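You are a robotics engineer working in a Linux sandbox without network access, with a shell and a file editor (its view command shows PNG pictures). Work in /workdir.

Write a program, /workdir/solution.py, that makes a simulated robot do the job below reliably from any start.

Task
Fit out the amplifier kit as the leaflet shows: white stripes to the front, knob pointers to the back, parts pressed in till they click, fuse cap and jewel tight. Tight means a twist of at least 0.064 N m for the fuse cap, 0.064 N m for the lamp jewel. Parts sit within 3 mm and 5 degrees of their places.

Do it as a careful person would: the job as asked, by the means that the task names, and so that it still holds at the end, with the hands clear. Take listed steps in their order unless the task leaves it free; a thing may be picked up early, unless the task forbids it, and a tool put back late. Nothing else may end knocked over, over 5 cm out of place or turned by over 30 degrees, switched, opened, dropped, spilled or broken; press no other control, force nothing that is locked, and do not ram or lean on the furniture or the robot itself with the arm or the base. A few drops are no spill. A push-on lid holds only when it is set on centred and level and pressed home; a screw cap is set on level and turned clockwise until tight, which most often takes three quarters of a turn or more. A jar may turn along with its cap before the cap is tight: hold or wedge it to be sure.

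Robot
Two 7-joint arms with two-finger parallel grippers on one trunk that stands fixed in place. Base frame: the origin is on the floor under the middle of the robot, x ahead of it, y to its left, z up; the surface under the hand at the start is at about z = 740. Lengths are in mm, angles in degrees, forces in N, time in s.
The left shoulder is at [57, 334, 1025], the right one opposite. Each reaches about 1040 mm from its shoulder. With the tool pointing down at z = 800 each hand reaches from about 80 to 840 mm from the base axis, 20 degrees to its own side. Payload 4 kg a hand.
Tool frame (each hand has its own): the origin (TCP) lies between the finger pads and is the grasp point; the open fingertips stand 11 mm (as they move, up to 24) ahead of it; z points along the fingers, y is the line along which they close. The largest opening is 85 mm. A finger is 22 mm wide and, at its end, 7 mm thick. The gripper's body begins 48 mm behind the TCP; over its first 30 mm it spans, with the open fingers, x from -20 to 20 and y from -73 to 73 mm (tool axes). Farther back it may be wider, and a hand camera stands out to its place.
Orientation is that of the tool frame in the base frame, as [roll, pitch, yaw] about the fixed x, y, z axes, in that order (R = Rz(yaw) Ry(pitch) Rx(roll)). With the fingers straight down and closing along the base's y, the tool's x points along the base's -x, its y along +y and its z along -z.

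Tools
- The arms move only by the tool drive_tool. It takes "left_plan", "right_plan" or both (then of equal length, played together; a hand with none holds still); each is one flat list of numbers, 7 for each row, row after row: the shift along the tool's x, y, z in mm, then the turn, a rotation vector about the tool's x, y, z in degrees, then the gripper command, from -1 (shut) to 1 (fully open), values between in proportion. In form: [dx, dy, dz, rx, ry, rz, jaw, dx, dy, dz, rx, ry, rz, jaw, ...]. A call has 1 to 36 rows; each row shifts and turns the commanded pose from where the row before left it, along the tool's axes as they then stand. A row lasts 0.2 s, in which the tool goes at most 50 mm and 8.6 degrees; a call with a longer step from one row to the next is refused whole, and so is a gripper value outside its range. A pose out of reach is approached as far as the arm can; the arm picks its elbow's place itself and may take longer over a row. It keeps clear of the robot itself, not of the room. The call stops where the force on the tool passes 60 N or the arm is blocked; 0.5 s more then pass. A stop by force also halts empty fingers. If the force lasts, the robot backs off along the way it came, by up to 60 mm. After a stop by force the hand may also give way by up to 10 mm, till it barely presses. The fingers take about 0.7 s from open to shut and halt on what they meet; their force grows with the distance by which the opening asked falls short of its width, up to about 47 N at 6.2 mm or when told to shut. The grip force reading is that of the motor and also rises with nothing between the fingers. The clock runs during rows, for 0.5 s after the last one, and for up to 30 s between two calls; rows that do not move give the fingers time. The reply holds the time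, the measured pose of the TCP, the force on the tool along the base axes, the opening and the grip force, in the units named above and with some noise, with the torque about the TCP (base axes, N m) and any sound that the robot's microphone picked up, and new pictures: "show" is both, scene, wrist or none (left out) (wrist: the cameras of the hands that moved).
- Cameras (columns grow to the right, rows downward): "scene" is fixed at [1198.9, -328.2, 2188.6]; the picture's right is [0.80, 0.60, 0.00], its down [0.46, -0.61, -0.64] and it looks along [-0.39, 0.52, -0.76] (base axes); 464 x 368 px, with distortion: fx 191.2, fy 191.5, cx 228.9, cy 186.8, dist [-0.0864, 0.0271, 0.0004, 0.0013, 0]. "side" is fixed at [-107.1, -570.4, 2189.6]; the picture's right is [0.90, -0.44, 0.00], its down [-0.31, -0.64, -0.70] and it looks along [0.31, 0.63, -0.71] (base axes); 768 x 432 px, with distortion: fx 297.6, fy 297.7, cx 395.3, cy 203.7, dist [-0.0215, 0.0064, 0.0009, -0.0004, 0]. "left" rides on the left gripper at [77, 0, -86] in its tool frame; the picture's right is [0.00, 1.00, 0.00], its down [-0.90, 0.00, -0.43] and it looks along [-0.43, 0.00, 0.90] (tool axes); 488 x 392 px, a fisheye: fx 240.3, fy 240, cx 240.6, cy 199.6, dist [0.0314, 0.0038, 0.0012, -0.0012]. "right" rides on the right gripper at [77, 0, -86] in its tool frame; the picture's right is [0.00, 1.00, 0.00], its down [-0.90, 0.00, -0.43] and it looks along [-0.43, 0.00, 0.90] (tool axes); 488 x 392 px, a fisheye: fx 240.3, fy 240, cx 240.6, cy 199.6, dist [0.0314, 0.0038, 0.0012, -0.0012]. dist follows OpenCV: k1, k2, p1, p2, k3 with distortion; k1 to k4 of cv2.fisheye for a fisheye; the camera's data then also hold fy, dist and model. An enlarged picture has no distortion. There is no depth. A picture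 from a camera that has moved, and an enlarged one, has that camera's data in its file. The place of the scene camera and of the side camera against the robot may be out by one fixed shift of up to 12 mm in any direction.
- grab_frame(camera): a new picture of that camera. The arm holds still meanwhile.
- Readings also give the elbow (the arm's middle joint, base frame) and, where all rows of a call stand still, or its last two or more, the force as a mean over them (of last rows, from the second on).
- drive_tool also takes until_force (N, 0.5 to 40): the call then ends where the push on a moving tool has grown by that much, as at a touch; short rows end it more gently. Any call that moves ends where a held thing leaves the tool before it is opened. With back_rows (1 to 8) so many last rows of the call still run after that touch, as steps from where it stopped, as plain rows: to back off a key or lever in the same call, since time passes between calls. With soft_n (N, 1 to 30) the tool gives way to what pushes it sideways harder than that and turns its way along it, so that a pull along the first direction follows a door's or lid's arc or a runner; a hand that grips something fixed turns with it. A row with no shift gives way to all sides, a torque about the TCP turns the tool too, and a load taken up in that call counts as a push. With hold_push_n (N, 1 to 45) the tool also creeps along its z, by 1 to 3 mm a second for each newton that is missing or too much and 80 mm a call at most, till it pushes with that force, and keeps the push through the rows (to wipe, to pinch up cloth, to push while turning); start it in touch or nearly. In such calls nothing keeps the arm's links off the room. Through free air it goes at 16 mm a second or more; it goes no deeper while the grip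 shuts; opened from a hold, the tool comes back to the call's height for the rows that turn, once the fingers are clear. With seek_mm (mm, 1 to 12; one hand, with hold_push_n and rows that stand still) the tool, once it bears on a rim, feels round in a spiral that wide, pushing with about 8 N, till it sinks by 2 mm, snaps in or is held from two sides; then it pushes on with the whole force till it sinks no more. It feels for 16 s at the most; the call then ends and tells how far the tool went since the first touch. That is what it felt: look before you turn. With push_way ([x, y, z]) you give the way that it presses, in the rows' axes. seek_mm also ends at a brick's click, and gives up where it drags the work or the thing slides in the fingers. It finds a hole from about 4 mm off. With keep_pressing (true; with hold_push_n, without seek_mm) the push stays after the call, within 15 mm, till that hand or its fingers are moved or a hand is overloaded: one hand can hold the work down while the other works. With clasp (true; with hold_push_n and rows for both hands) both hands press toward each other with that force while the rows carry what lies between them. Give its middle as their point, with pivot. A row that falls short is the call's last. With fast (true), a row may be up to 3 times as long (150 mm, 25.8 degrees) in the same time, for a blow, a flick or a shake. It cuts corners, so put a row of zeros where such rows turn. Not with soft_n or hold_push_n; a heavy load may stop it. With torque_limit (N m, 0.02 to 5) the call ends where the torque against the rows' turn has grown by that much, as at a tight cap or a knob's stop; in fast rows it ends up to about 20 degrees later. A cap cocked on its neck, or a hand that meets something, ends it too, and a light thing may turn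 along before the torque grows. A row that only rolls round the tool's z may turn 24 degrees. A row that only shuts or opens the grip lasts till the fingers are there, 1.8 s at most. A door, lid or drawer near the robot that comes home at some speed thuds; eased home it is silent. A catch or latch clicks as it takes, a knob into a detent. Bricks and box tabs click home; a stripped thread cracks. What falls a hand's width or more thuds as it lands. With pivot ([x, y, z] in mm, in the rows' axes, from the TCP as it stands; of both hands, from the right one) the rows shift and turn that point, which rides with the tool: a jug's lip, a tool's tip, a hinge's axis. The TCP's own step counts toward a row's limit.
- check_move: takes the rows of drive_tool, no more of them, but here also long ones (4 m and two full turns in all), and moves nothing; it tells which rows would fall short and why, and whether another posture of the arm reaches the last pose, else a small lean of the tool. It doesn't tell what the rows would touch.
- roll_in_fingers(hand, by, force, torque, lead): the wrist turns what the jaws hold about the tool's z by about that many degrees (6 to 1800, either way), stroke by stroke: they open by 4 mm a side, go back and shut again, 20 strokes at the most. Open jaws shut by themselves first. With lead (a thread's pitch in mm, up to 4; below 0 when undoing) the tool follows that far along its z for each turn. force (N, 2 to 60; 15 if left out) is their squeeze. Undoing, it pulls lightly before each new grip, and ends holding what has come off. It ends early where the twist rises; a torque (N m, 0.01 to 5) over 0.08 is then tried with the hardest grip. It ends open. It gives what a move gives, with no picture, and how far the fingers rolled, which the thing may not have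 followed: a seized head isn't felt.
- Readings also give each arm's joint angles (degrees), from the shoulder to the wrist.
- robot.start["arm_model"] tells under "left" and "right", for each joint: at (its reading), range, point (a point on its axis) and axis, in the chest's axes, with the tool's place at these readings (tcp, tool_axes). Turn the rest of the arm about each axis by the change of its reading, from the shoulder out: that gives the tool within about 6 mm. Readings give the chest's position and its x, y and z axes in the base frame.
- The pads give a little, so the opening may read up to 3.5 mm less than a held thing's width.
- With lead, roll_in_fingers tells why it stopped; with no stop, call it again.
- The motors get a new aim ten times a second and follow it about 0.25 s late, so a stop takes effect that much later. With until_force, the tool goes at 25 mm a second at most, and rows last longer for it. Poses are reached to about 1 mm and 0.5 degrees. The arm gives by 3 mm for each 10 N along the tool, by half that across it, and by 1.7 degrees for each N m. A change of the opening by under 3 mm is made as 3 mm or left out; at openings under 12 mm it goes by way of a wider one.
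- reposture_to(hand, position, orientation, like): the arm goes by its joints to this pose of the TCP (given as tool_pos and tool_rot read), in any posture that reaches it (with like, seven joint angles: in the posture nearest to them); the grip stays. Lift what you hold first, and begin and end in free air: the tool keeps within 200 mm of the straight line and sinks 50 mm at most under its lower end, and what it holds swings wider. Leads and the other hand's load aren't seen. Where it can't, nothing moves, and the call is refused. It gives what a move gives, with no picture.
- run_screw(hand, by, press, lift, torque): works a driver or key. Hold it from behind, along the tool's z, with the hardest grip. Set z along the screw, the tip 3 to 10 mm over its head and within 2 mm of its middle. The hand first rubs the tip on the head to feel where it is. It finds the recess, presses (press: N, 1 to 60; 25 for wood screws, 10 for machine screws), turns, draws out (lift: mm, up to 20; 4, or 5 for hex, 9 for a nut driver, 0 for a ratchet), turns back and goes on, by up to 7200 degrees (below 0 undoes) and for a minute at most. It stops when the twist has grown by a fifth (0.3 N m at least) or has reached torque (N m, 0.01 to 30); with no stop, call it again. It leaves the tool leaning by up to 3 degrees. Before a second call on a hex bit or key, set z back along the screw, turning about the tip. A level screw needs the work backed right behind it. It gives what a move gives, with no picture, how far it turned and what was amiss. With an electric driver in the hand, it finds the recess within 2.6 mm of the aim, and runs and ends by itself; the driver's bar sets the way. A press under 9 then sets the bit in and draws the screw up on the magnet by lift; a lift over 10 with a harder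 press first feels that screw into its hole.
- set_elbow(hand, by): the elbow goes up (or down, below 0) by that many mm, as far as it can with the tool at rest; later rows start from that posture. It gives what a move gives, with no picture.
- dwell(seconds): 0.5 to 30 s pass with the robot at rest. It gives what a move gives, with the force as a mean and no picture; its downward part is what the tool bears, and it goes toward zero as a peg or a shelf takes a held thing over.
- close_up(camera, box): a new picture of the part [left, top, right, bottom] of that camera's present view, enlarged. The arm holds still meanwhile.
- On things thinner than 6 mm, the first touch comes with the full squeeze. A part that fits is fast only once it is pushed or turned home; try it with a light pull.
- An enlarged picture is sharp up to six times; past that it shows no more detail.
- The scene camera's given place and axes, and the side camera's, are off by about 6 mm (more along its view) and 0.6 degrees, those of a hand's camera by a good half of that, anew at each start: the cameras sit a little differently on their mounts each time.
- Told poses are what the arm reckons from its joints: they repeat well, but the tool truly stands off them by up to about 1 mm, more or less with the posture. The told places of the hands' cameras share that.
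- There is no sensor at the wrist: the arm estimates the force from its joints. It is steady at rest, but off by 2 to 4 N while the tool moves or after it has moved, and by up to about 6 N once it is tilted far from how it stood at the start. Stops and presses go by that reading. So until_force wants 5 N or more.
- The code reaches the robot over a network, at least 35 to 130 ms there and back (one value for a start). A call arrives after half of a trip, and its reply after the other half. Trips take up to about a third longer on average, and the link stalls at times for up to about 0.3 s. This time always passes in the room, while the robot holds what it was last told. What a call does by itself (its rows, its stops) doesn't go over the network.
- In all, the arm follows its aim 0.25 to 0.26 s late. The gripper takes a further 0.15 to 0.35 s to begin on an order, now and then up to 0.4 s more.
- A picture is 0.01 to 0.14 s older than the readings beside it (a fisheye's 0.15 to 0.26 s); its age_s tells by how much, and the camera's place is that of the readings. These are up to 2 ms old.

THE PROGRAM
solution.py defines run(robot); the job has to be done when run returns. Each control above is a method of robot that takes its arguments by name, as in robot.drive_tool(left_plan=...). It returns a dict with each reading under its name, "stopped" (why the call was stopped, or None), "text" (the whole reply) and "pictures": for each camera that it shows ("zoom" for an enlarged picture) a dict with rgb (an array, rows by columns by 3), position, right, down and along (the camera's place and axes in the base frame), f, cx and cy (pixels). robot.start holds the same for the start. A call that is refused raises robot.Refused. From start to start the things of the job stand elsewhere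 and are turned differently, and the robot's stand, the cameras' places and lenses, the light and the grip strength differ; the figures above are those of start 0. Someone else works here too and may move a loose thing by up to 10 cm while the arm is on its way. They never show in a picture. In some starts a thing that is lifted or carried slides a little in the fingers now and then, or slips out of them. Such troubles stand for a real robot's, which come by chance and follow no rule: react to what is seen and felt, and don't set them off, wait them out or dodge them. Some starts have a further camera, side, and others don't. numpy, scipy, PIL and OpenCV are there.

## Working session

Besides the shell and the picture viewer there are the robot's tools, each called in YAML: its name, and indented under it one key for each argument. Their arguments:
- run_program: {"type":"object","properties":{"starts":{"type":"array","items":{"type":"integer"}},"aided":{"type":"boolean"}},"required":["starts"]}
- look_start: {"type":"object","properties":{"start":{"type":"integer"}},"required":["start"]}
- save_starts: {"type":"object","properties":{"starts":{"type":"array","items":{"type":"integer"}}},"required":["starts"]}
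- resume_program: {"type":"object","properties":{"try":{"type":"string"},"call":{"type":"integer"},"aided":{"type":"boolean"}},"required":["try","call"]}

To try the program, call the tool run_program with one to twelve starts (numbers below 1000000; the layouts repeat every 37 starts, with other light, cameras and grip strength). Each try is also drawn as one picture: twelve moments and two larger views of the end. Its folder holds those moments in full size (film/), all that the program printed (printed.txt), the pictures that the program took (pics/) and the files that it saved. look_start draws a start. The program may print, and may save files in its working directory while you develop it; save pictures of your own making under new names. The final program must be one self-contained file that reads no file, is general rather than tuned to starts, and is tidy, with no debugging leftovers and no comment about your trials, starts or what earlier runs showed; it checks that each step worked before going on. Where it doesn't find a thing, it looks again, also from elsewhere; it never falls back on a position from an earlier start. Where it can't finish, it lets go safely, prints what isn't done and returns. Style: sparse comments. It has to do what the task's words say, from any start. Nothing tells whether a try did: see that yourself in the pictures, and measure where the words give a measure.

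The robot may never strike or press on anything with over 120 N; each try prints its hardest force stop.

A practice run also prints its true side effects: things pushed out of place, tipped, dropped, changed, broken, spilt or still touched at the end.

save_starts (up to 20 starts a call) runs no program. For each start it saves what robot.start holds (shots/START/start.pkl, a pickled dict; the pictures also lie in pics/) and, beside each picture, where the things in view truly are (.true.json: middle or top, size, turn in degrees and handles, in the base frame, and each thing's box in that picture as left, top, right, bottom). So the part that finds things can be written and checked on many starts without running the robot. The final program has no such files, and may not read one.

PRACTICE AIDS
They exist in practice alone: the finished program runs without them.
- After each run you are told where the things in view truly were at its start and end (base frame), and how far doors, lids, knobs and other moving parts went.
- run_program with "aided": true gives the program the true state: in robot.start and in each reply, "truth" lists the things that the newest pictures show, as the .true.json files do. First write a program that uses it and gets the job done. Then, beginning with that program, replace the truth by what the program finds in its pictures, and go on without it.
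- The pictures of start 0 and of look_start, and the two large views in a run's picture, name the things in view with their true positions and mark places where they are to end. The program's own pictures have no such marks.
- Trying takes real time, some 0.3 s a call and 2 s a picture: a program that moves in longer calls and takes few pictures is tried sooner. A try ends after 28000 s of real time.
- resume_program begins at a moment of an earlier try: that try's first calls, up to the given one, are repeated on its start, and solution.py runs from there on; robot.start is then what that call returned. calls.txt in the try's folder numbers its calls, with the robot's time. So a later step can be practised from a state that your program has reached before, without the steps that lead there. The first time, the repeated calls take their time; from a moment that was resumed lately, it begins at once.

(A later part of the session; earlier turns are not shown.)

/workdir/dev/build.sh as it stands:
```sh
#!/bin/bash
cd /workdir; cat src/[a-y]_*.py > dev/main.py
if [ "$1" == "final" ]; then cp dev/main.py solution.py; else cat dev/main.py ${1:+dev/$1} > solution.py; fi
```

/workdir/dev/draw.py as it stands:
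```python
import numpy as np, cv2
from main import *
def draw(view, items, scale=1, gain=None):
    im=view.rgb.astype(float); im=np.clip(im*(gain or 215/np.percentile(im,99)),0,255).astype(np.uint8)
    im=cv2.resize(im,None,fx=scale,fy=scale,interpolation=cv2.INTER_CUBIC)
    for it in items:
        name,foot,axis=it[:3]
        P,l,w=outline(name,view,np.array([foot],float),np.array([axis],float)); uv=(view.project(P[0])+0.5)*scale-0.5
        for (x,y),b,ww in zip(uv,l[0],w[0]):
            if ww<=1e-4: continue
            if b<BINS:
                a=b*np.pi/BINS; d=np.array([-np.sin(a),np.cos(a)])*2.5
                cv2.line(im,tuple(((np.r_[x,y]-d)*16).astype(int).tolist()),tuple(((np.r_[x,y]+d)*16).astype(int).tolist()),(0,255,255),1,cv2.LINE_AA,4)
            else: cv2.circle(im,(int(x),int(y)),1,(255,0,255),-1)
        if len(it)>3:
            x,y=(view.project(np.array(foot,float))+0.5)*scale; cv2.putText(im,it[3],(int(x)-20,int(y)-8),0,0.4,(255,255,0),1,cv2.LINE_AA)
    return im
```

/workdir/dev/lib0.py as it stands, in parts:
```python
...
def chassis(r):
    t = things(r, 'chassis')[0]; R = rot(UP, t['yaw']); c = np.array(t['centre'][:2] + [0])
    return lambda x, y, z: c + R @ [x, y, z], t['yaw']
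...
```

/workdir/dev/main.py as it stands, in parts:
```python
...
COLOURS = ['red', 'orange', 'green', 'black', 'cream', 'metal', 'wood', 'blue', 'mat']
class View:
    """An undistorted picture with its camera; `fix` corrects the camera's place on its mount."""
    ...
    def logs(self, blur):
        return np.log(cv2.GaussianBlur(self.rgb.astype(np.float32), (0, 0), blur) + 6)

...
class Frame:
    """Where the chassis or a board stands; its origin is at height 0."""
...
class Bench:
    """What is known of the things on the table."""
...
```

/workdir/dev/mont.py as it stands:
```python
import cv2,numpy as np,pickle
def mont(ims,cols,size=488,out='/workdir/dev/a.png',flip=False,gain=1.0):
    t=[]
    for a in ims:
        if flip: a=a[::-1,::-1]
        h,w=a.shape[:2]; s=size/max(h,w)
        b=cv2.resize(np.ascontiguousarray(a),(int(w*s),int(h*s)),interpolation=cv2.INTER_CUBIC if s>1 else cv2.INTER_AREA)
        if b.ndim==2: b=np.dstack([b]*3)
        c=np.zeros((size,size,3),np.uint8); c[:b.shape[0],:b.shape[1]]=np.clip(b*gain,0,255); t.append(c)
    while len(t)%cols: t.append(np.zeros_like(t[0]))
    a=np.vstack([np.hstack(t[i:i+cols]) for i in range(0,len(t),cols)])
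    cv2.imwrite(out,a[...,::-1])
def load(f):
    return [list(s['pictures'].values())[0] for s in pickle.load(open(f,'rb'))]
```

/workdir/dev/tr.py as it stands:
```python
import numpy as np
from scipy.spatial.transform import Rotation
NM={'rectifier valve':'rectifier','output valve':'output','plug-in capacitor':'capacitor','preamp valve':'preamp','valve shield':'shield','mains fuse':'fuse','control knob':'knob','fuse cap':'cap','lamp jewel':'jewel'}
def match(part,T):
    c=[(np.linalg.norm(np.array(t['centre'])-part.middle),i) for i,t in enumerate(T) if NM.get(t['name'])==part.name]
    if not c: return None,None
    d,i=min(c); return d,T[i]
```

run_program:
  starts: [0,3,4,7,16,20,22,23]
  aided: true

```text
start 0: the program ran to its end; ended at 203 s after 135 calls; force stops 0; side effects: none; picture: runs/024_start0/film.png
truly, at the start (base frame, mm): amplifier chassis middle [559.0, 22.0, 799.0], turned -90.0 degrees; output valve middle [708.0, 417.0, 795.0], turned -66.0 degrees; output valve middle [717.0, 286.0, 795.0], turned -121.0 degrees; rectifier valve middle [713.0, 352.0, 797.0], turned -36.0 degrees; plug-in capacitor middle [660.0, 479.0, 777.0], turned 90.0 degrees; plug-in capacitor middle [652.0, 281.0, 782.0], turned -56.0 degrees; preamp valve middle [647.0, 347.0, 781.0], turned -136.0 degrees; preamp valve middle [568.0, 530.0, 754.0], turned -110.0 degrees; preamp valve middle [581.0, 342.0, 781.0], turned -46.0 degrees; preamp valve middle [586.0, 276.0, 781.0], turned -111.0 degrees; valve shield middle [714.0, -234.0, 786.0], turned -89.0 degrees; valve shield middle [715.0, -300.0, 786.0], turned -89.0 degrees; valve shield middle [716.0, -366.0, 786.0], turned -89.0 degrees; valve shield middle [650.0, -366.0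, 786.0], turned -89.0 degrees; control knob middle [650.0, -230.0, 755.0], turned -64.0 degrees; control knob middle [660.0, -272.0, 755.0], turned -129.0 degrees
truly, at the end (base frame, mm): amplifier chassis middle [559.0, 22.0, 799.0], turned -90.0 degrees; output valve middle [708.0, 417.0, 795.0], turned -66.0 degrees; output valve middle [717.0, 286.0, 795.0], turned -121.0 degrees; rectifier valve middle [713.0, 352.0, 797.0], turned -36.0 degrees; plug-in capacitor middle [660.0, 479.0, 777.0], turned 90.0 degrees; plug-in capacitor middle [652.0, 281.0, 782.0], turned -56.0 degrees; preamp valve middle [647.0, 347.0, 781.0], turned -136.0 degrees; preamp valve middle [568.0, 530.0, 754.0], turned -110.0 degrees; preamp valve middle [581.0, 342.0, 781.0], turned -46.0 degrees; preamp valve middle [586.0, 276.0, 781.0], turned -111.0 degrees; valve shield middle [714.0, -234.0, 786.0], turned -89.0 degrees; valve shield middle [715.0, -300.0, 786.0], turned -89.0 degrees; valve shield middle [716.0, -366.0, 786.0], turned -89.0 degrees; valve shield middle [650.0, -366.0, 786.0], turned -89.0 degrees; control knob middle [650.0, -230.0, 755.0], turned -64.0 degrees; control knob middle [660.0, -272.0, 755.0], turned -129.0 degrees
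0.62 0.65 116 [-0.65  0.36] -90.5 -90.0 203.1 189 12

start 3: the program ran to its end; ended at 197 s after 136 calls; force stops 0; side effects: none; picture: runs/024_start3/film.png
truly, at the start (base frame, mm): amplifier chassis middle [558.0, -122.0, 799.0], turned -79.0 degrees; mains fuse middle [544.0, -389.0, 762.0], turned -90.0 degrees; output valve middle [676.0, 281.0, 795.0], turned -70.0 degrees; output valve middle [676.0, 149.0, 795.0], turned -125.0 degrees; rectifier valve middle [676.0, 215.0, 797.0], turned -40.0 degrees; plug-in capacitor middle [610.0, 281.0, 782.0], turned -105.0 degrees; plug-in capacitor middle [610.0, 149.0, 782.0], turned -60.0 degrees; preamp valve middle [610.0, 215.0, 781.0], turned -140.0 degrees; preamp valve middle [544.0, 281.0, 781.0], turned -80.0 degrees; preamp valve middle [544.0, 215.0, 781.0], turned -50.0 degrees; preamp valve middle [491.0, 322.0, 754.0], turned 149.0 degrees; valve shield middle [676.0, -389.0, 786.0], turned -90.0 degrees; valve shield middle [676.0, -455.0, 786.0], turned -90.0 degrees; valve shield middle [682.0, -508.0, 786.0], turned 96.0 degrees; valve shield middle [610.0, -521.0, 786.0], turned -90.0 degrees; control knob middle [612.0, -385.0, 755.0], turned -65.0 degrees
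truly, at the end (base frame, mm): amplifier chassis middle [558.0, -122.0, 799.0], turned -79.0 degrees; mains fuse middle [544.0, -389.0, 762.0], turned -90.0 degrees; output valve middle [676.0, 281.0, 795.0], turned -70.0 degrees; output valve middle [676.0, 149.0, 795.0], turned -125.0 degrees; rectifier valve middle [676.0, 215.0, 797.0], turned -40.0 degrees; plug-in capacitor middle [610.0, 281.0, 782.0], turned -105.0 degrees; plug-in capacitor middle [610.0, 149.0, 782.0], turned -60.0 degrees; preamp valve middle [610.0, 215.0, 781.0], turned -140.0 degrees; preamp valve middle [544.0, 281.0, 781.0], turned -80.0 degrees; preamp valve middle [544.0, 215.0, 781.0], turned -50.0 degrees; preamp valve middle [491.0, 322.0, 754.0], turned 149.0 degrees; valve shield middle [676.0, -389.0, 786.0], turned -90.0 degrees; valve shield middle [676.0, -455.0, 786.0], turned -90.0 degrees; valve shield middle [682.0, -508.0, 786.0], turned 96.0 degrees; valve shield middle [610.0, -521.0, 786.0], turned -90.0 degrees; control knob middle [612.0, -385.0, 755.0], turned -65.0 degrees
reposture right [ 380.  -460.  1015.6]
0.67 0.69 113 [ 0.02 -0.04] -78.7 -79.0 197.4 187 12

start 4: the program ran to its end; ended at 223 s after 146 calls; force stops 0; side effects: none; picture: runs/024_start4/film.png
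truly, at the start (base frame, mm): amplifier chassis middle [513.0, -77.0, 799.0], turned -93.0 degrees; mains fuse middle [532.0, -338.0, 762.0], turned -91.0 degrees; output valve middle [676.0, 331.0, 795.0], turned -70.0 degrees; output valve middle [716.0, 123.0, 758.0], turned -81.0 degrees; rectifier valve middle [676.0, 265.0, 797.0], turned -40.0 degrees; plug-in capacitor middle [610.0, 331.0, 782.0], turned -105.0 degrees; plug-in capacitor middle [543.0, 198.0, 782.0], turned -25.0 degrees; preamp valve middle [610.0, 265.0, 781.0], turned -140.0 degrees; preamp valve middle [544.0, 331.0, 781.0], turned -80.0 degrees; preamp valve middle [544.0, 265.0, 781.0], turned -50.0 degrees; preamp valve middle [484.0, 368.0, 754.0], turned 166.0 degrees; valve shield middle [722.0, -298.0, 758.0], turned -85.0 degrees; valve shield middle [663.0, -405.0, 786.0], turned -91.0 degrees; valve shield middle [662.0, -471.0, 786.0], turned -91.0 degrees; valve shield middle [596.0, -470.0, 786.0], turned -91.0 degrees; control knob middle [600.0, -334.0, 755.0], turned -66.0 degrees
truly, at the end (base frame, mm): amplifier chassis middle [513.0, -77.0, 799.0], turned -93.0 degrees; mains fuse middle [532.0, -338.0, 762.0], turned -91.0 degrees; output valve middle [676.0, 331.0, 795.0], turned -70.0 degrees; output valve middle [716.0, 123.0, 758.0], turned -81.0 degrees; rectifier valve middle [676.0, 265.0, 797.0], turned -40.0 degrees; plug-in capacitor middle [610.0, 331.0, 782.0], turned -105.0 degrees; plug-in capacitor middle [543.0, 198.0, 782.0], turned -25.0 degrees; preamp valve middle [610.0, 265.0, 781.0], turned -140.0 degrees; preamp valve middle [544.0, 331.0, 781.0], turned -80.0 degrees; preamp valve middle [544.0, 265.0, 781.0], turned -50.0 degrees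; preamp valve middle [484.0, 368.0, 754.0], turned 166.0 degrees; valve shield middle [722.0, -298.0, 758.0], turned -85.0 degrees; valve shield middle [663.0, -405.0, 786.0], turned -91.0 degrees; valve shield middle [662.0, -471.0, 786.0], turned -91.0 degrees; valve shield middle [596.0, -470.0, 786.0], turned -91.0 degrees; control knob middle [600.0, -334.0, 755.0], turned -66.0 degrees
reposture right [ 380.  -460.  1029.8]
0.49 0.71 116 [-1.35  0.97] -93.1 -93.0 222.9 183 11

start 7: the program ran to its end; ended at 201 s after 135 calls; force stops 0; side effects: none; picture: runs/024_start7/film.png
truly, at the start (base frame, mm): amplifier chassis middle [621.0, -108.0, 799.0], turned 142.0 degrees; output valve middle [776.0, 281.0, 795.0], turned -70.0 degrees; output valve middle [776.0, 149.0, 795.0], turned -125.0 degrees; rectifier valve middle [776.0, 215.0, 797.0], turned -40.0 degrees; plug-in capacitor middle [710.0, 281.0, 782.0], turned -105.0 degrees; plug-in capacitor middle [710.0, 149.0, 782.0], turned -60.0 degrees; preamp valve middle [710.0, 215.0, 781.0], turned -140.0 degrees; preamp valve middle [703.0, 384.0, 754.0], turned 90.0 degrees; preamp valve middle [589.0, 246.0, 754.0], turned -31.0 degrees; preamp valve middle [644.0, 149.0, 781.0], turned -115.0 degrees; valve shield middle [775.0, -398.0, 786.0], turned -92.0 degrees; valve shield middle [773.0, -464.0, 786.0], turned -92.0 degrees; valve shield middle [770.0, -530.0, 786.0], turned -92.0 degrees; valve shield middle [715.0, -518.0, 764.0], turned 29.0 degrees; control knob middle [711.0, -392.0, 755.0], turned -67.0 degrees; control knob middle [720.0, -434.0, 755.0], turned -132.0 degrees
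truly, at the end (base frame, mm): amplifier chassis middle [621.0, -108.0, 799.0], turned 142.0 degrees; mains fuse middle [643.0, -393.0, 762.0], turned -92.0 degrees; output valve middle [776.0, 281.0, 795.0], turned -70.0 degrees; output valve middle [776.0, 149.0, 795.0], turned -125.0 degrees; rectifier valve middle [776.0, 215.0, 797.0], turned -40.0 degrees; plug-in capacitor middle [710.0, 281.0, 782.0], turned -105.0 degrees; plug-in capacitor middle [710.0, 149.0, 782.0], turned -60.0 degrees; preamp valve middle [710.0, 215.0, 781.0], turned -140.0 degrees; preamp valve middle [703.0, 384.0, 754.0], turned 90.0 degrees; preamp valve middle [589.0, 246.0, 754.0], turned -31.0 degrees; preamp valve middle [644.0, 149.0, 781.0], turned -115.0 degrees; valve shield middle [775.0, -398.0, 786.0], turned -92.0 degrees; valve shield middle [773.0, -464.0, 786.0], turned -92.0 degrees; valve shield middle [770.0, -530.0, 786.0], turned -92.0 degrees; valve shield middle [715.0, -518.0, 764.0], turned 29.0 degrees; control knob middle [711.0, -392.0, 755.0], turned -67.0 degrees
0.6 0.68 121 [0.17 0.02] 141.9 142.0 201.1 172 12

start 16: the program ran to its end; ended at 202 s after 133 calls; force stops 0; side effects: none; picture: runs/024_start16/film.png
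truly, at the start (base frame, mm): amplifier chassis middle [546.0, -9.0, 799.0], turned -90.0 degrees; mains fuse middle [543.0, -290.0, 762.0], turned -90.0 degrees; output valve middle [661.0, 380.0, 795.0], turned -70.0 degrees; output valve middle [660.0, 248.0, 795.0], turned -125.0 degrees; rectifier valve middle [661.0, 314.0, 797.0], turned -40.0 degrees; plug-in capacitor middle [595.0, 380.0, 782.0], turned -105.0 degrees; plug-in capacitor middle [594.0, 248.0, 782.0], turned -60.0 degrees; preamp valve middle [595.0, 314.0, 781.0], turned -140.0 degrees; preamp valve middle [529.0, 381.0, 781.0], turned -80.0 degrees; preamp valve middle [529.0, 315.0, 781.0], turned -50.0 degrees; preamp valve middle [528.0, 249.0, 781.0], turned -115.0 degrees; valve shield middle [675.0, -291.0, 786.0], turned -90.0 degrees; valve shield middle [675.0, -357.0, 786.0], turned -90.0 degrees; valve shield middle [674.0, -423.0, 786.0], turned -90.0 degrees; valve shield middle [608.0, -423.0, 786.0], turned -90.0 degrees; control knob middle [611.0, -287.0, 755.0], turned -65.0 degrees
truly, at the end (base frame, mm): amplifier chassis middle [546.0, -9.0, 799.0], turned -90.0 degrees; mains fuse middle [543.0, -290.0, 762.0], turned -90.0 degrees; output valve middle [661.0, 380.0, 795.0], turned -70.0 degrees; output valve middle [660.0, 248.0, 795.0], turned -125.0 degrees; rectifier valve middle [661.0, 314.0, 797.0], turned -40.0 degrees; plug-in capacitor middle [595.0, 380.0, 782.0], turned -105.0 degrees; plug-in capacitor middle [594.0, 248.0, 782.0], turned -60.0 degrees; preamp valve middle [595.0, 314.0, 781.0], turned -140.0 degrees; preamp valve middle [529.0, 381.0, 781.0], turned -80.0 degrees; preamp valve middle [529.0, 315.0, 781.0], turned -50.0 degrees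; preamp valve middle [528.0, 249.0, 781.0], turned -115.0 degrees; valve shield middle [675.0, -291.0, 786.0], turned -90.0 degrees; valve shield middle [675.0, -357.0, 786.0], turned -90.0 degrees; valve shield middle [674.0, -423.0, 786.0], turned -90.0 degrees; valve shield middle [608.0, -423.0, 786.0], turned -90.0 degrees; control knob middle [611.0, -287.0, 755.0], turned -65.0 degrees
0.58 0.63 118 [0.16 0.5 ] -89.9 -90.0 202.2 176 11

start 20: the program ran to its end; ended at 190 s after 136 calls; force stops 0; side effects: none; picture: runs/024_start20/film.png
truly, at the start (base frame, mm): amplifier chassis middle [715.0, -120.0, 799.0], turned 80.0 degrees; mains fuse middle [633.0, -394.0, 762.0], turned -87.0 degrees; output valve middle [776.0, 281.0, 795.0], turned -70.0 degrees; output valve middle [776.0, 149.0, 795.0], turned -125.0 degrees; rectifier valve middle [776.0, 215.0, 797.0], turned -40.0 degrees; plug-in capacitor middle [710.0, 281.0, 782.0], turned -105.0 degrees; plug-in capacitor middle [710.0, 149.0, 782.0], turned -60.0 degrees; preamp valve middle [710.0, 215.0, 781.0], turned -140.0 degrees; preamp valve middle [591.0, 225.0, 754.0], turned -9.0 degrees; preamp valve middle [767.0, 362.0, 754.0], turned 68.0 degrees; preamp valve middle [644.0, 149.0, 781.0], turned -115.0 degrees; valve shield middle [765.0, -386.0, 786.0], turned -87.0 degrees; valve shield middle [769.0, -452.0, 786.0], turned -87.0 degrees; valve shield middle [779.0, -527.0, 786.0], turned -30.0 degrees; valve shield middle [706.0, -522.0, 786.0], turned -87.0 degrees; control knob middle [701.0, -386.0, 755.0], turned -62.0 degrees
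truly, at the end (base frame, mm): amplifier chassis middle [715.0, -120.0, 799.0], turned 80.0 degrees; mains fuse middle [633.0, -394.0, 762.0], turned -87.0 degrees; output valve middle [776.0, 281.0, 795.0], turned -70.0 degrees; output valve middle [776.0, 149.0, 795.0], turned -125.0 degrees; rectifier valve middle [776.0, 215.0, 797.0], turned -40.0 degrees; plug-in capacitor middle [710.0, 281.0, 782.0], turned -105.0 degrees; plug-in capacitor middle [710.0, 149.0, 782.0], turned -60.0 degrees; preamp valve middle [710.0, 215.0, 781.0], turned -140.0 degrees; preamp valve middle [591.0, 225.0, 754.0], turned -9.0 degrees; preamp valve middle [767.0, 362.0, 754.0], turned 68.0 degrees; preamp valve middle [644.0, 149.0, 781.0], turned -115.0 degrees; valve shield middle [765.0, -386.0, 786.0], turned -87.0 degrees; valve shield middle [769.0, -452.0, 786.0], turned -87.0 degrees; valve shield middle [779.0, -527.0, 786.0], turned -30.0 degrees; valve shield middle [706.0, -522.0, 786.0], turned -87.0 degrees; control knob middle [701.0, -386.0, 755.0], turned -62.0 degrees
0.64 0.62 111 [ 0.02 -0.05] 80.2 80.0 190.0 176 11

start 22: the program ran to its end; ended at 192 s after 128 calls; force stops 0; side effects: none; picture: runs/024_start22/film.png
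truly, at the start (base frame, mm): amplifier chassis middle [687.0, 22.0, 799.0], turned -81.0 degrees; mains fuse middle [646.0, -242.0, 762.0], turned -90.0 degrees; output valve middle [776.0, 431.0, 795.0], turned -70.0 degrees; output valve middle [776.0, 299.0, 795.0], turned -125.0 degrees; rectifier valve middle [776.0, 365.0, 797.0], turned -40.0 degrees; plug-in capacitor middle [710.0, 431.0, 782.0], turned -105.0 degrees; plug-in capacitor middle [710.0, 299.0, 782.0], turned -60.0 degrees; preamp valve middle [587.0, 453.0, 754.0], turned 145.0 degrees; preamp valve middle [767.0, 509.0, 754.0], turned 83.0 degrees; preamp valve middle [644.0, 365.0, 781.0], turned -50.0 degrees; preamp valve middle [644.0, 299.0, 781.0], turned -115.0 degrees; valve shield middle [778.0, -241.0, 786.0], turned -90.0 degrees; valve shield middle [779.0, -307.0, 786.0], turned -90.0 degrees; valve shield middle [779.0, -373.0, 786.0], turned -90.0 degrees; valve shield middle [714.0, -373.0, 786.0], turned -90.0 degrees; control knob middle [714.0, -237.0, 755.0], turned -65.0 degrees
truly, at the end (base frame, mm): amplifier chassis middle [687.0, 22.0, 799.0], turned -81.0 degrees; mains fuse middle [646.0, -242.0, 762.0], turned -90.0 degrees; output valve middle [776.0, 431.0, 795.0], turned -70.0 degrees; output valve middle [776.0, 299.0, 795.0], turned -125.0 degrees; rectifier valve middle [776.0, 365.0, 797.0], turned -40.0 degrees; plug-in capacitor middle [710.0, 431.0, 782.0], turned -105.0 degrees; plug-in capacitor middle [710.0, 299.0, 782.0], turned -60.0 degrees; preamp valve middle [587.0, 453.0, 754.0], turned 145.0 degrees; preamp valve middle [767.0, 509.0, 754.0], turned 83.0 degrees; preamp valve middle [644.0, 365.0, 781.0], turned -50.0 degrees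; preamp valve middle [644.0, 299.0, 781.0], turned -115.0 degrees; valve shield middle [778.0, -241.0, 786.0], turned -90.0 degrees; valve shield middle [779.0, -307.0, 786.0], turned -90.0 degrees; valve shield middle [779.0, -373.0, 786.0], turned -90.0 degrees; valve shield middle [714.0, -373.0, 786.0], turned -90.0 degrees; control knob middle [714.0, -237.0, 755.0], turned -65.0 degrees
0.66 0.67 106 [-0.23  0.52] -80.7 -81.0 191.5 179 11

start 23: the program ran to its end; ended at 211 s after 136 calls; force stops 0; side effects: none; picture: runs/024_start23/film.png
truly, at the start (base frame, mm): amplifier chassis middle [631.0, 150.0, 799.0], turned -2.0 degrees; output valve middle [751.0, 495.0, 795.0], turned -63.0 degrees; output valve middle [814.0, 282.0, 758.0], turned -134.0 degrees; rectifier valve middle [759.0, 429.0, 797.0], turned -33.0 degrees; plug-in capacitor middle [686.0, 486.0, 782.0], turned -98.0 degrees; plug-in capacitor middle [702.0, 356.0, 782.0], turned -53.0 degrees; preamp valve middle [694.0, 421.0, 781.0], turned -133.0 degrees; preamp valve middle [620.0, 478.0, 781.0], turned -73.0 degrees; preamp valve middle [628.0, 413.0, 781.0], turned -43.0 degrees; preamp valve middle [637.0, 347.0, 781.0], turned -108.0 degrees; valve shield middle [803.0, -188.0, 786.0], turned 11.0 degrees; valve shield middle [796.0, -261.0, 786.0], turned -89.0 degrees; valve shield middle [798.0, -327.0, 786.0], turned -89.0 degrees; valve shield middle [732.0, -329.0, 786.0], turned -89.0 degrees; control knob middle [730.0, -193.0, 755.0], turned -64.0 degrees; control knob middle [741.0, -235.0, 755.0], turned -129.0 degrees
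truly, at the end (base frame, mm): amplifier chassis middle [631.0, 150.0, 799.0], turned -2.0 degrees; output valve middle [751.0, 495.0, 795.0], turned -63.0 degrees; output valve middle [814.0, 282.0, 758.0], turned -134.0 degrees; rectifier valve middle [759.0, 429.0, 797.0], turned -33.0 degrees; plug-in capacitor middle [686.0, 486.0, 782.0], turned -98.0 degrees; plug-in capacitor middle [702.0, 356.0, 782.0], turned -53.0 degrees; preamp valve middle [694.0, 421.0, 781.0], turned -133.0 degrees; preamp valve middle [620.0, 478.0, 781.0], turned -73.0 degrees; preamp valve middle [628.0, 413.0, 781.0], turned -43.0 degrees; preamp valve middle [637.0, 347.0, 781.0], turned -108.0 degrees; valve shield middle [803.0, -188.0, 786.0], turned 11.0 degrees; valve shield middle [796.0, -261.0, 786.0], turned -89.0 degrees; valve shield middle [798.0, -327.0, 786.0], turned -89.0 degrees; valve shield middle [732.0, -329.0, 786.0], turned -89.0 degrees; control knob middle [730.0, -193.0, 755.0], turned -64.0 degrees; control knob middle [741.0, -235.0, 755.0], turned -129.0 degrees
0.63 0.72 126 [ 0.14 -0.18] -2.5 -2.0 210.4 175 10
```

```bash
cd /workdir
cd dev; cat > sv.py <<'E'
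from mont import *
from main import *
from draw import draw
from truth import truth
from tr import *
import time,sys,glob
np.set_printoptions(precision=2,suppress=True,linewidth=170)
def survey(s):
    D=pickle.load(open(sorted(glob.glob(f'/workdir/runs/*_start{s}/survey.pkl'))[-1],'rb'))
    V={k:[View(p,D['mounts'][h]) for h,p in D[k]] for k in ('wide','cal','near')}
    b=Bench(); b.chassis=Frame(*D['chassis'])
    return b,V
E
python - <<'E'
from sv import *
b,V=survey(4)
mont([v.rgb for v in V['wide']+V['near']+V['cal'][:2]],6,310,gain=1.3)
E
```

```text
(no output)
```

View /workdir/dev/a.png

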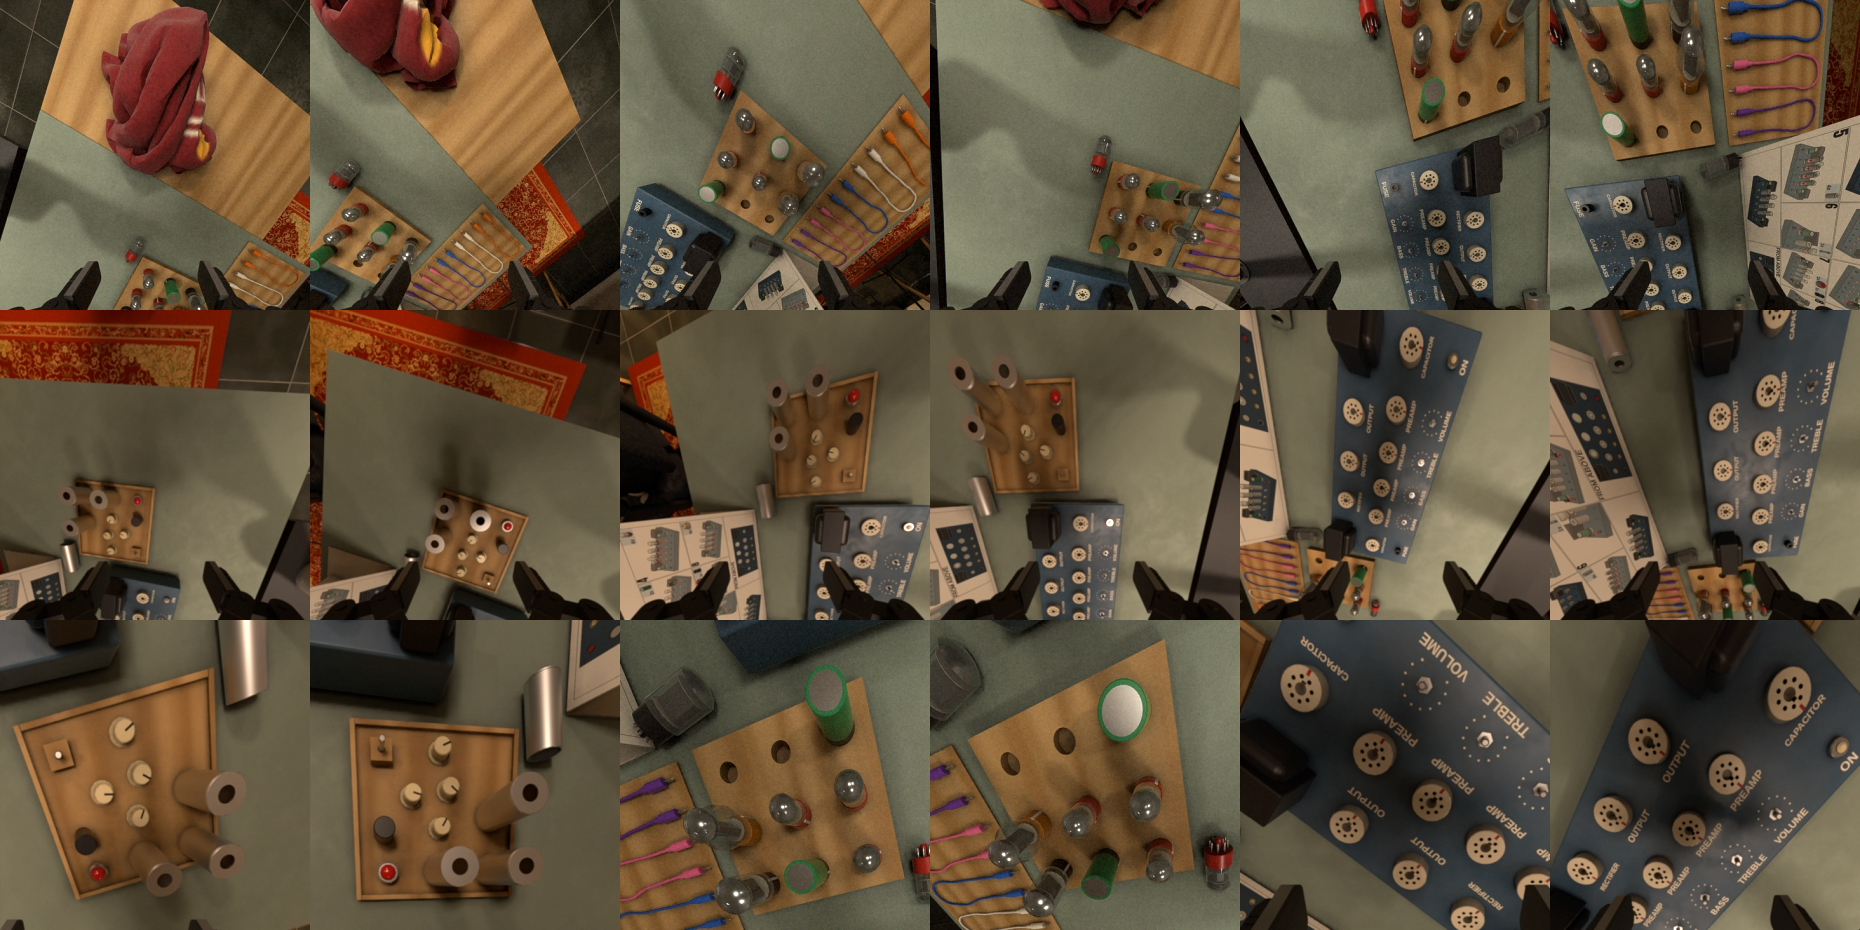

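```bash
cd /workdir/dev; python - <<'E'
from sv import *
pal=dict(red=(255,0,0),orange=(255,140,0),green=(0,220,0),black=(90,0,160),cream=(255,255,160),metal=(0,0,0),wood=(110,60,20),blue=(0,80,255),mat=(70,110,90))
ims=[]
for s,k in ((4,2),(16,3),(22,2),(4,0),(16,0),(22,1)):
    b,V=survey(s); v=V['near'][k]
    C=v.colours/255.; im=sum(C[i][...,None]*np.array(pal[c]) for i,c in enumerate(COLOURS))
    ims.append((np.clip(v.rgb*1.4,0,255),np.clip(im,0,255),np.max(v.edges,0)))
mont([x[j] for j in range(3) for x in ims],6,320)
E
```

```text
(no output)
```

View /workdir/dev/a.png

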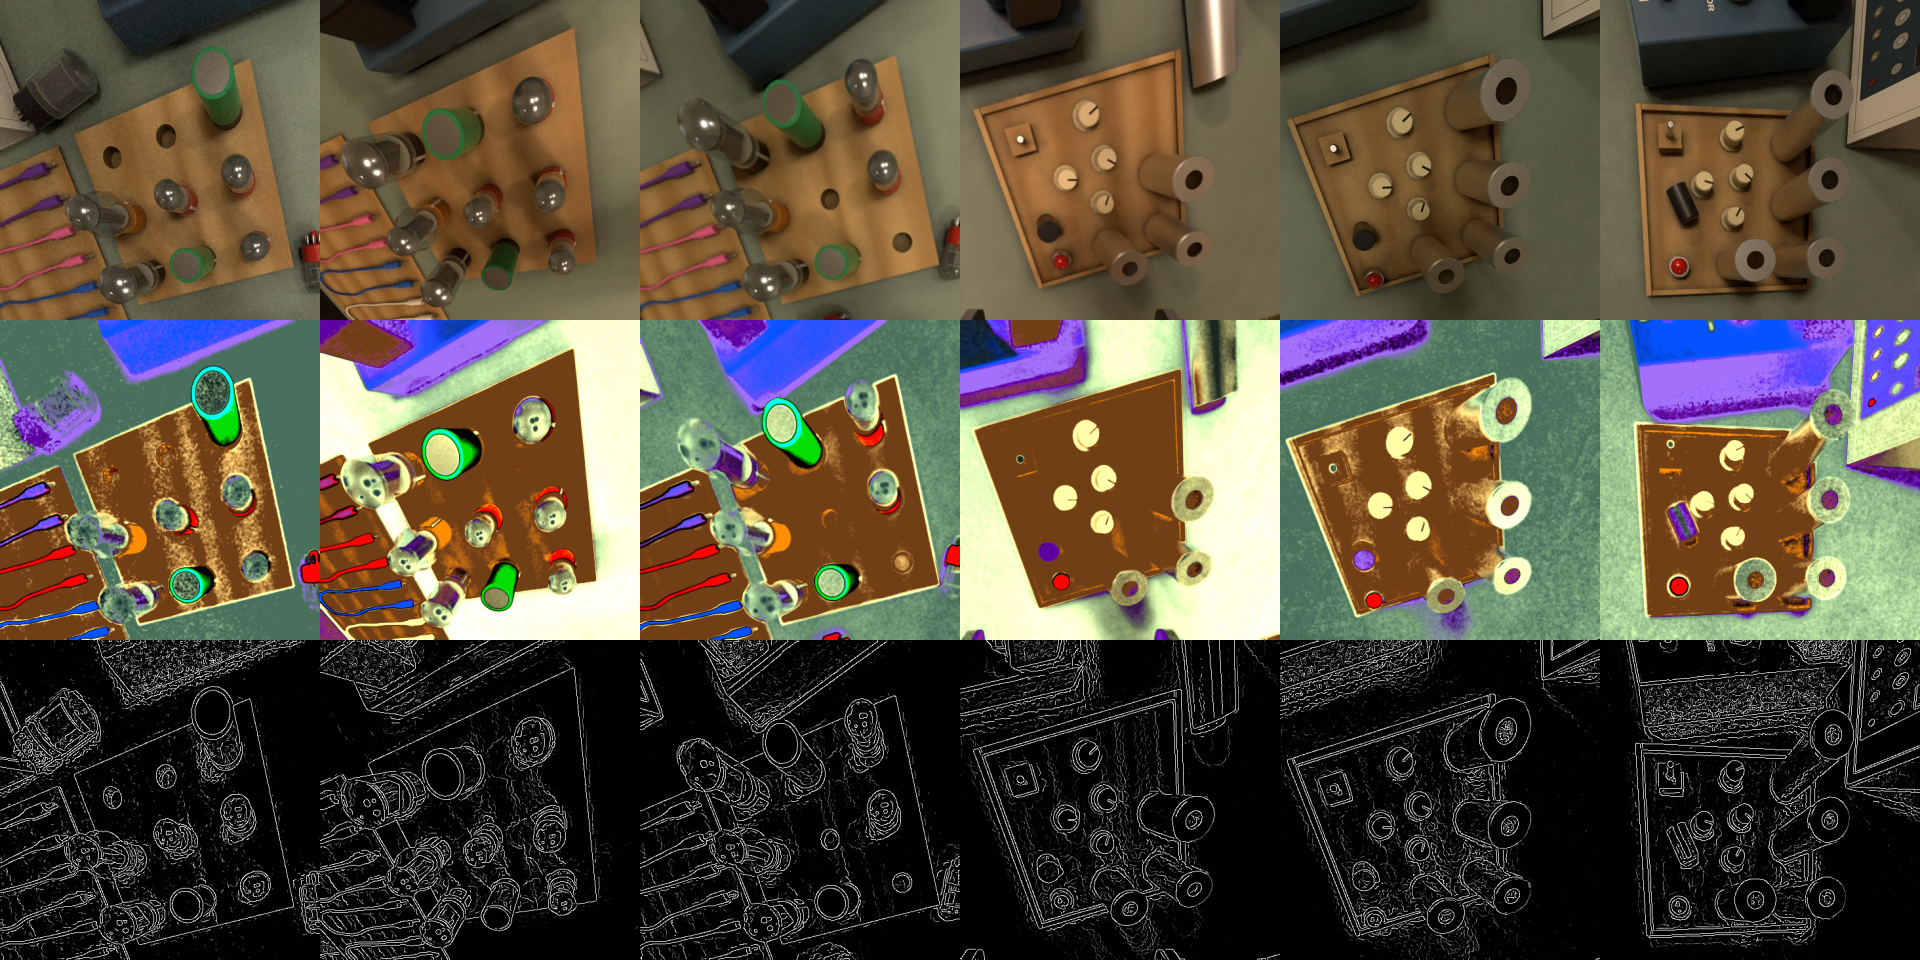

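```bash
cd /workdir/dev; python - <<'E'
from sv import *
for s in (0,3,4,7,16,20,22,23):
    b,V=survey(s)
    for vs in (V['wide'][:6]+V['near'][2:],V['wide'][6:]+V['near'][:2]):
        out=[]
        for v in vs:
            L=v.logs(2)[::4,::4].reshape(-1,3); X=np.c_[L[:,0]-L[:,1],L[:,2]-L[:,1]]; m=np.array([0,-0.23])
            for i in range(8): w=np.exp(-((X-m)**2).sum(1)/(2*0.05**2)); m=w@X/w.sum()
            out.append((*m,np.exp(w@L[:,1]/w.sum())))
        out=np.array(out); print(s,np.median(out[:,:2],0),out[:,:2].std(0),out[:,2].round())
E
```

```text
0 [-0.01 -0.23] [0. 0.] [89. 79. 81. 88. 88. 78. 83. 74.]
0 [ 0.02 -0.26] [0.   0.01] [72. 73. 72. 70. 83. 75. 67. 67.]
3 [-0.03 -0.2 ] [0.01 0.01] [ 76.  57.  92. 101.  91.  80.  83.  82.]
3 [-0.03 -0.22] [0.01 0.01] [79. 69. 72. 87. 93. 86. 74. 70.]
4 [ 0.  -0.2] [0.01 0.01] [87. 79. 87. 92. 87. 74. 70. 77.]
4 [ 0.09 -0.25] [0.01 0.01] [73. 69. 71. 80. 95. 70. 72. 67.]
7 [-0.01 -0.21] [0.02 0.02] [ 62. 103. 112. 110. 118. 110. 115. 108.]
7 [ 0.01 -0.23] [0.   0.01] [74. 84. 83. 80. 86. 90. 85. 77.]
16 [ 0.07 -0.28] [0.01 0.  ] [82. 77. 77. 95. 81. 69. 71. 71.]
16 [-0.01 -0.24] [0.   0.01] [66. 67. 67. 71. 82. 74. 64. 64.]
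20 [ 0.02 -0.23] [0.02 0.02] [ 60.  98. 109. 113. 106. 103.  90.  82.]
20 [ 0.02 -0.25] [0.   0.01] [91. 85. 81. 87. 89. 95. 79. 78.]
22 [ 0.   -0.24] [0.   0.01] [87. 90. 88. 97. 82. 80. 74. 78.]
22 [ 0.03 -0.25] [0. 0.] [68. 79. 68. 69. 82. 77. 68. 64.]
23 [ 0.02 -0.25] [0. 0.] [93. 99. 91. 89. 87. 78. 82. 81.]
23 [ 0.03 -0.26] [0. 0.] [73. 81. 79. 67. 81. 78. 71. 88.]
```

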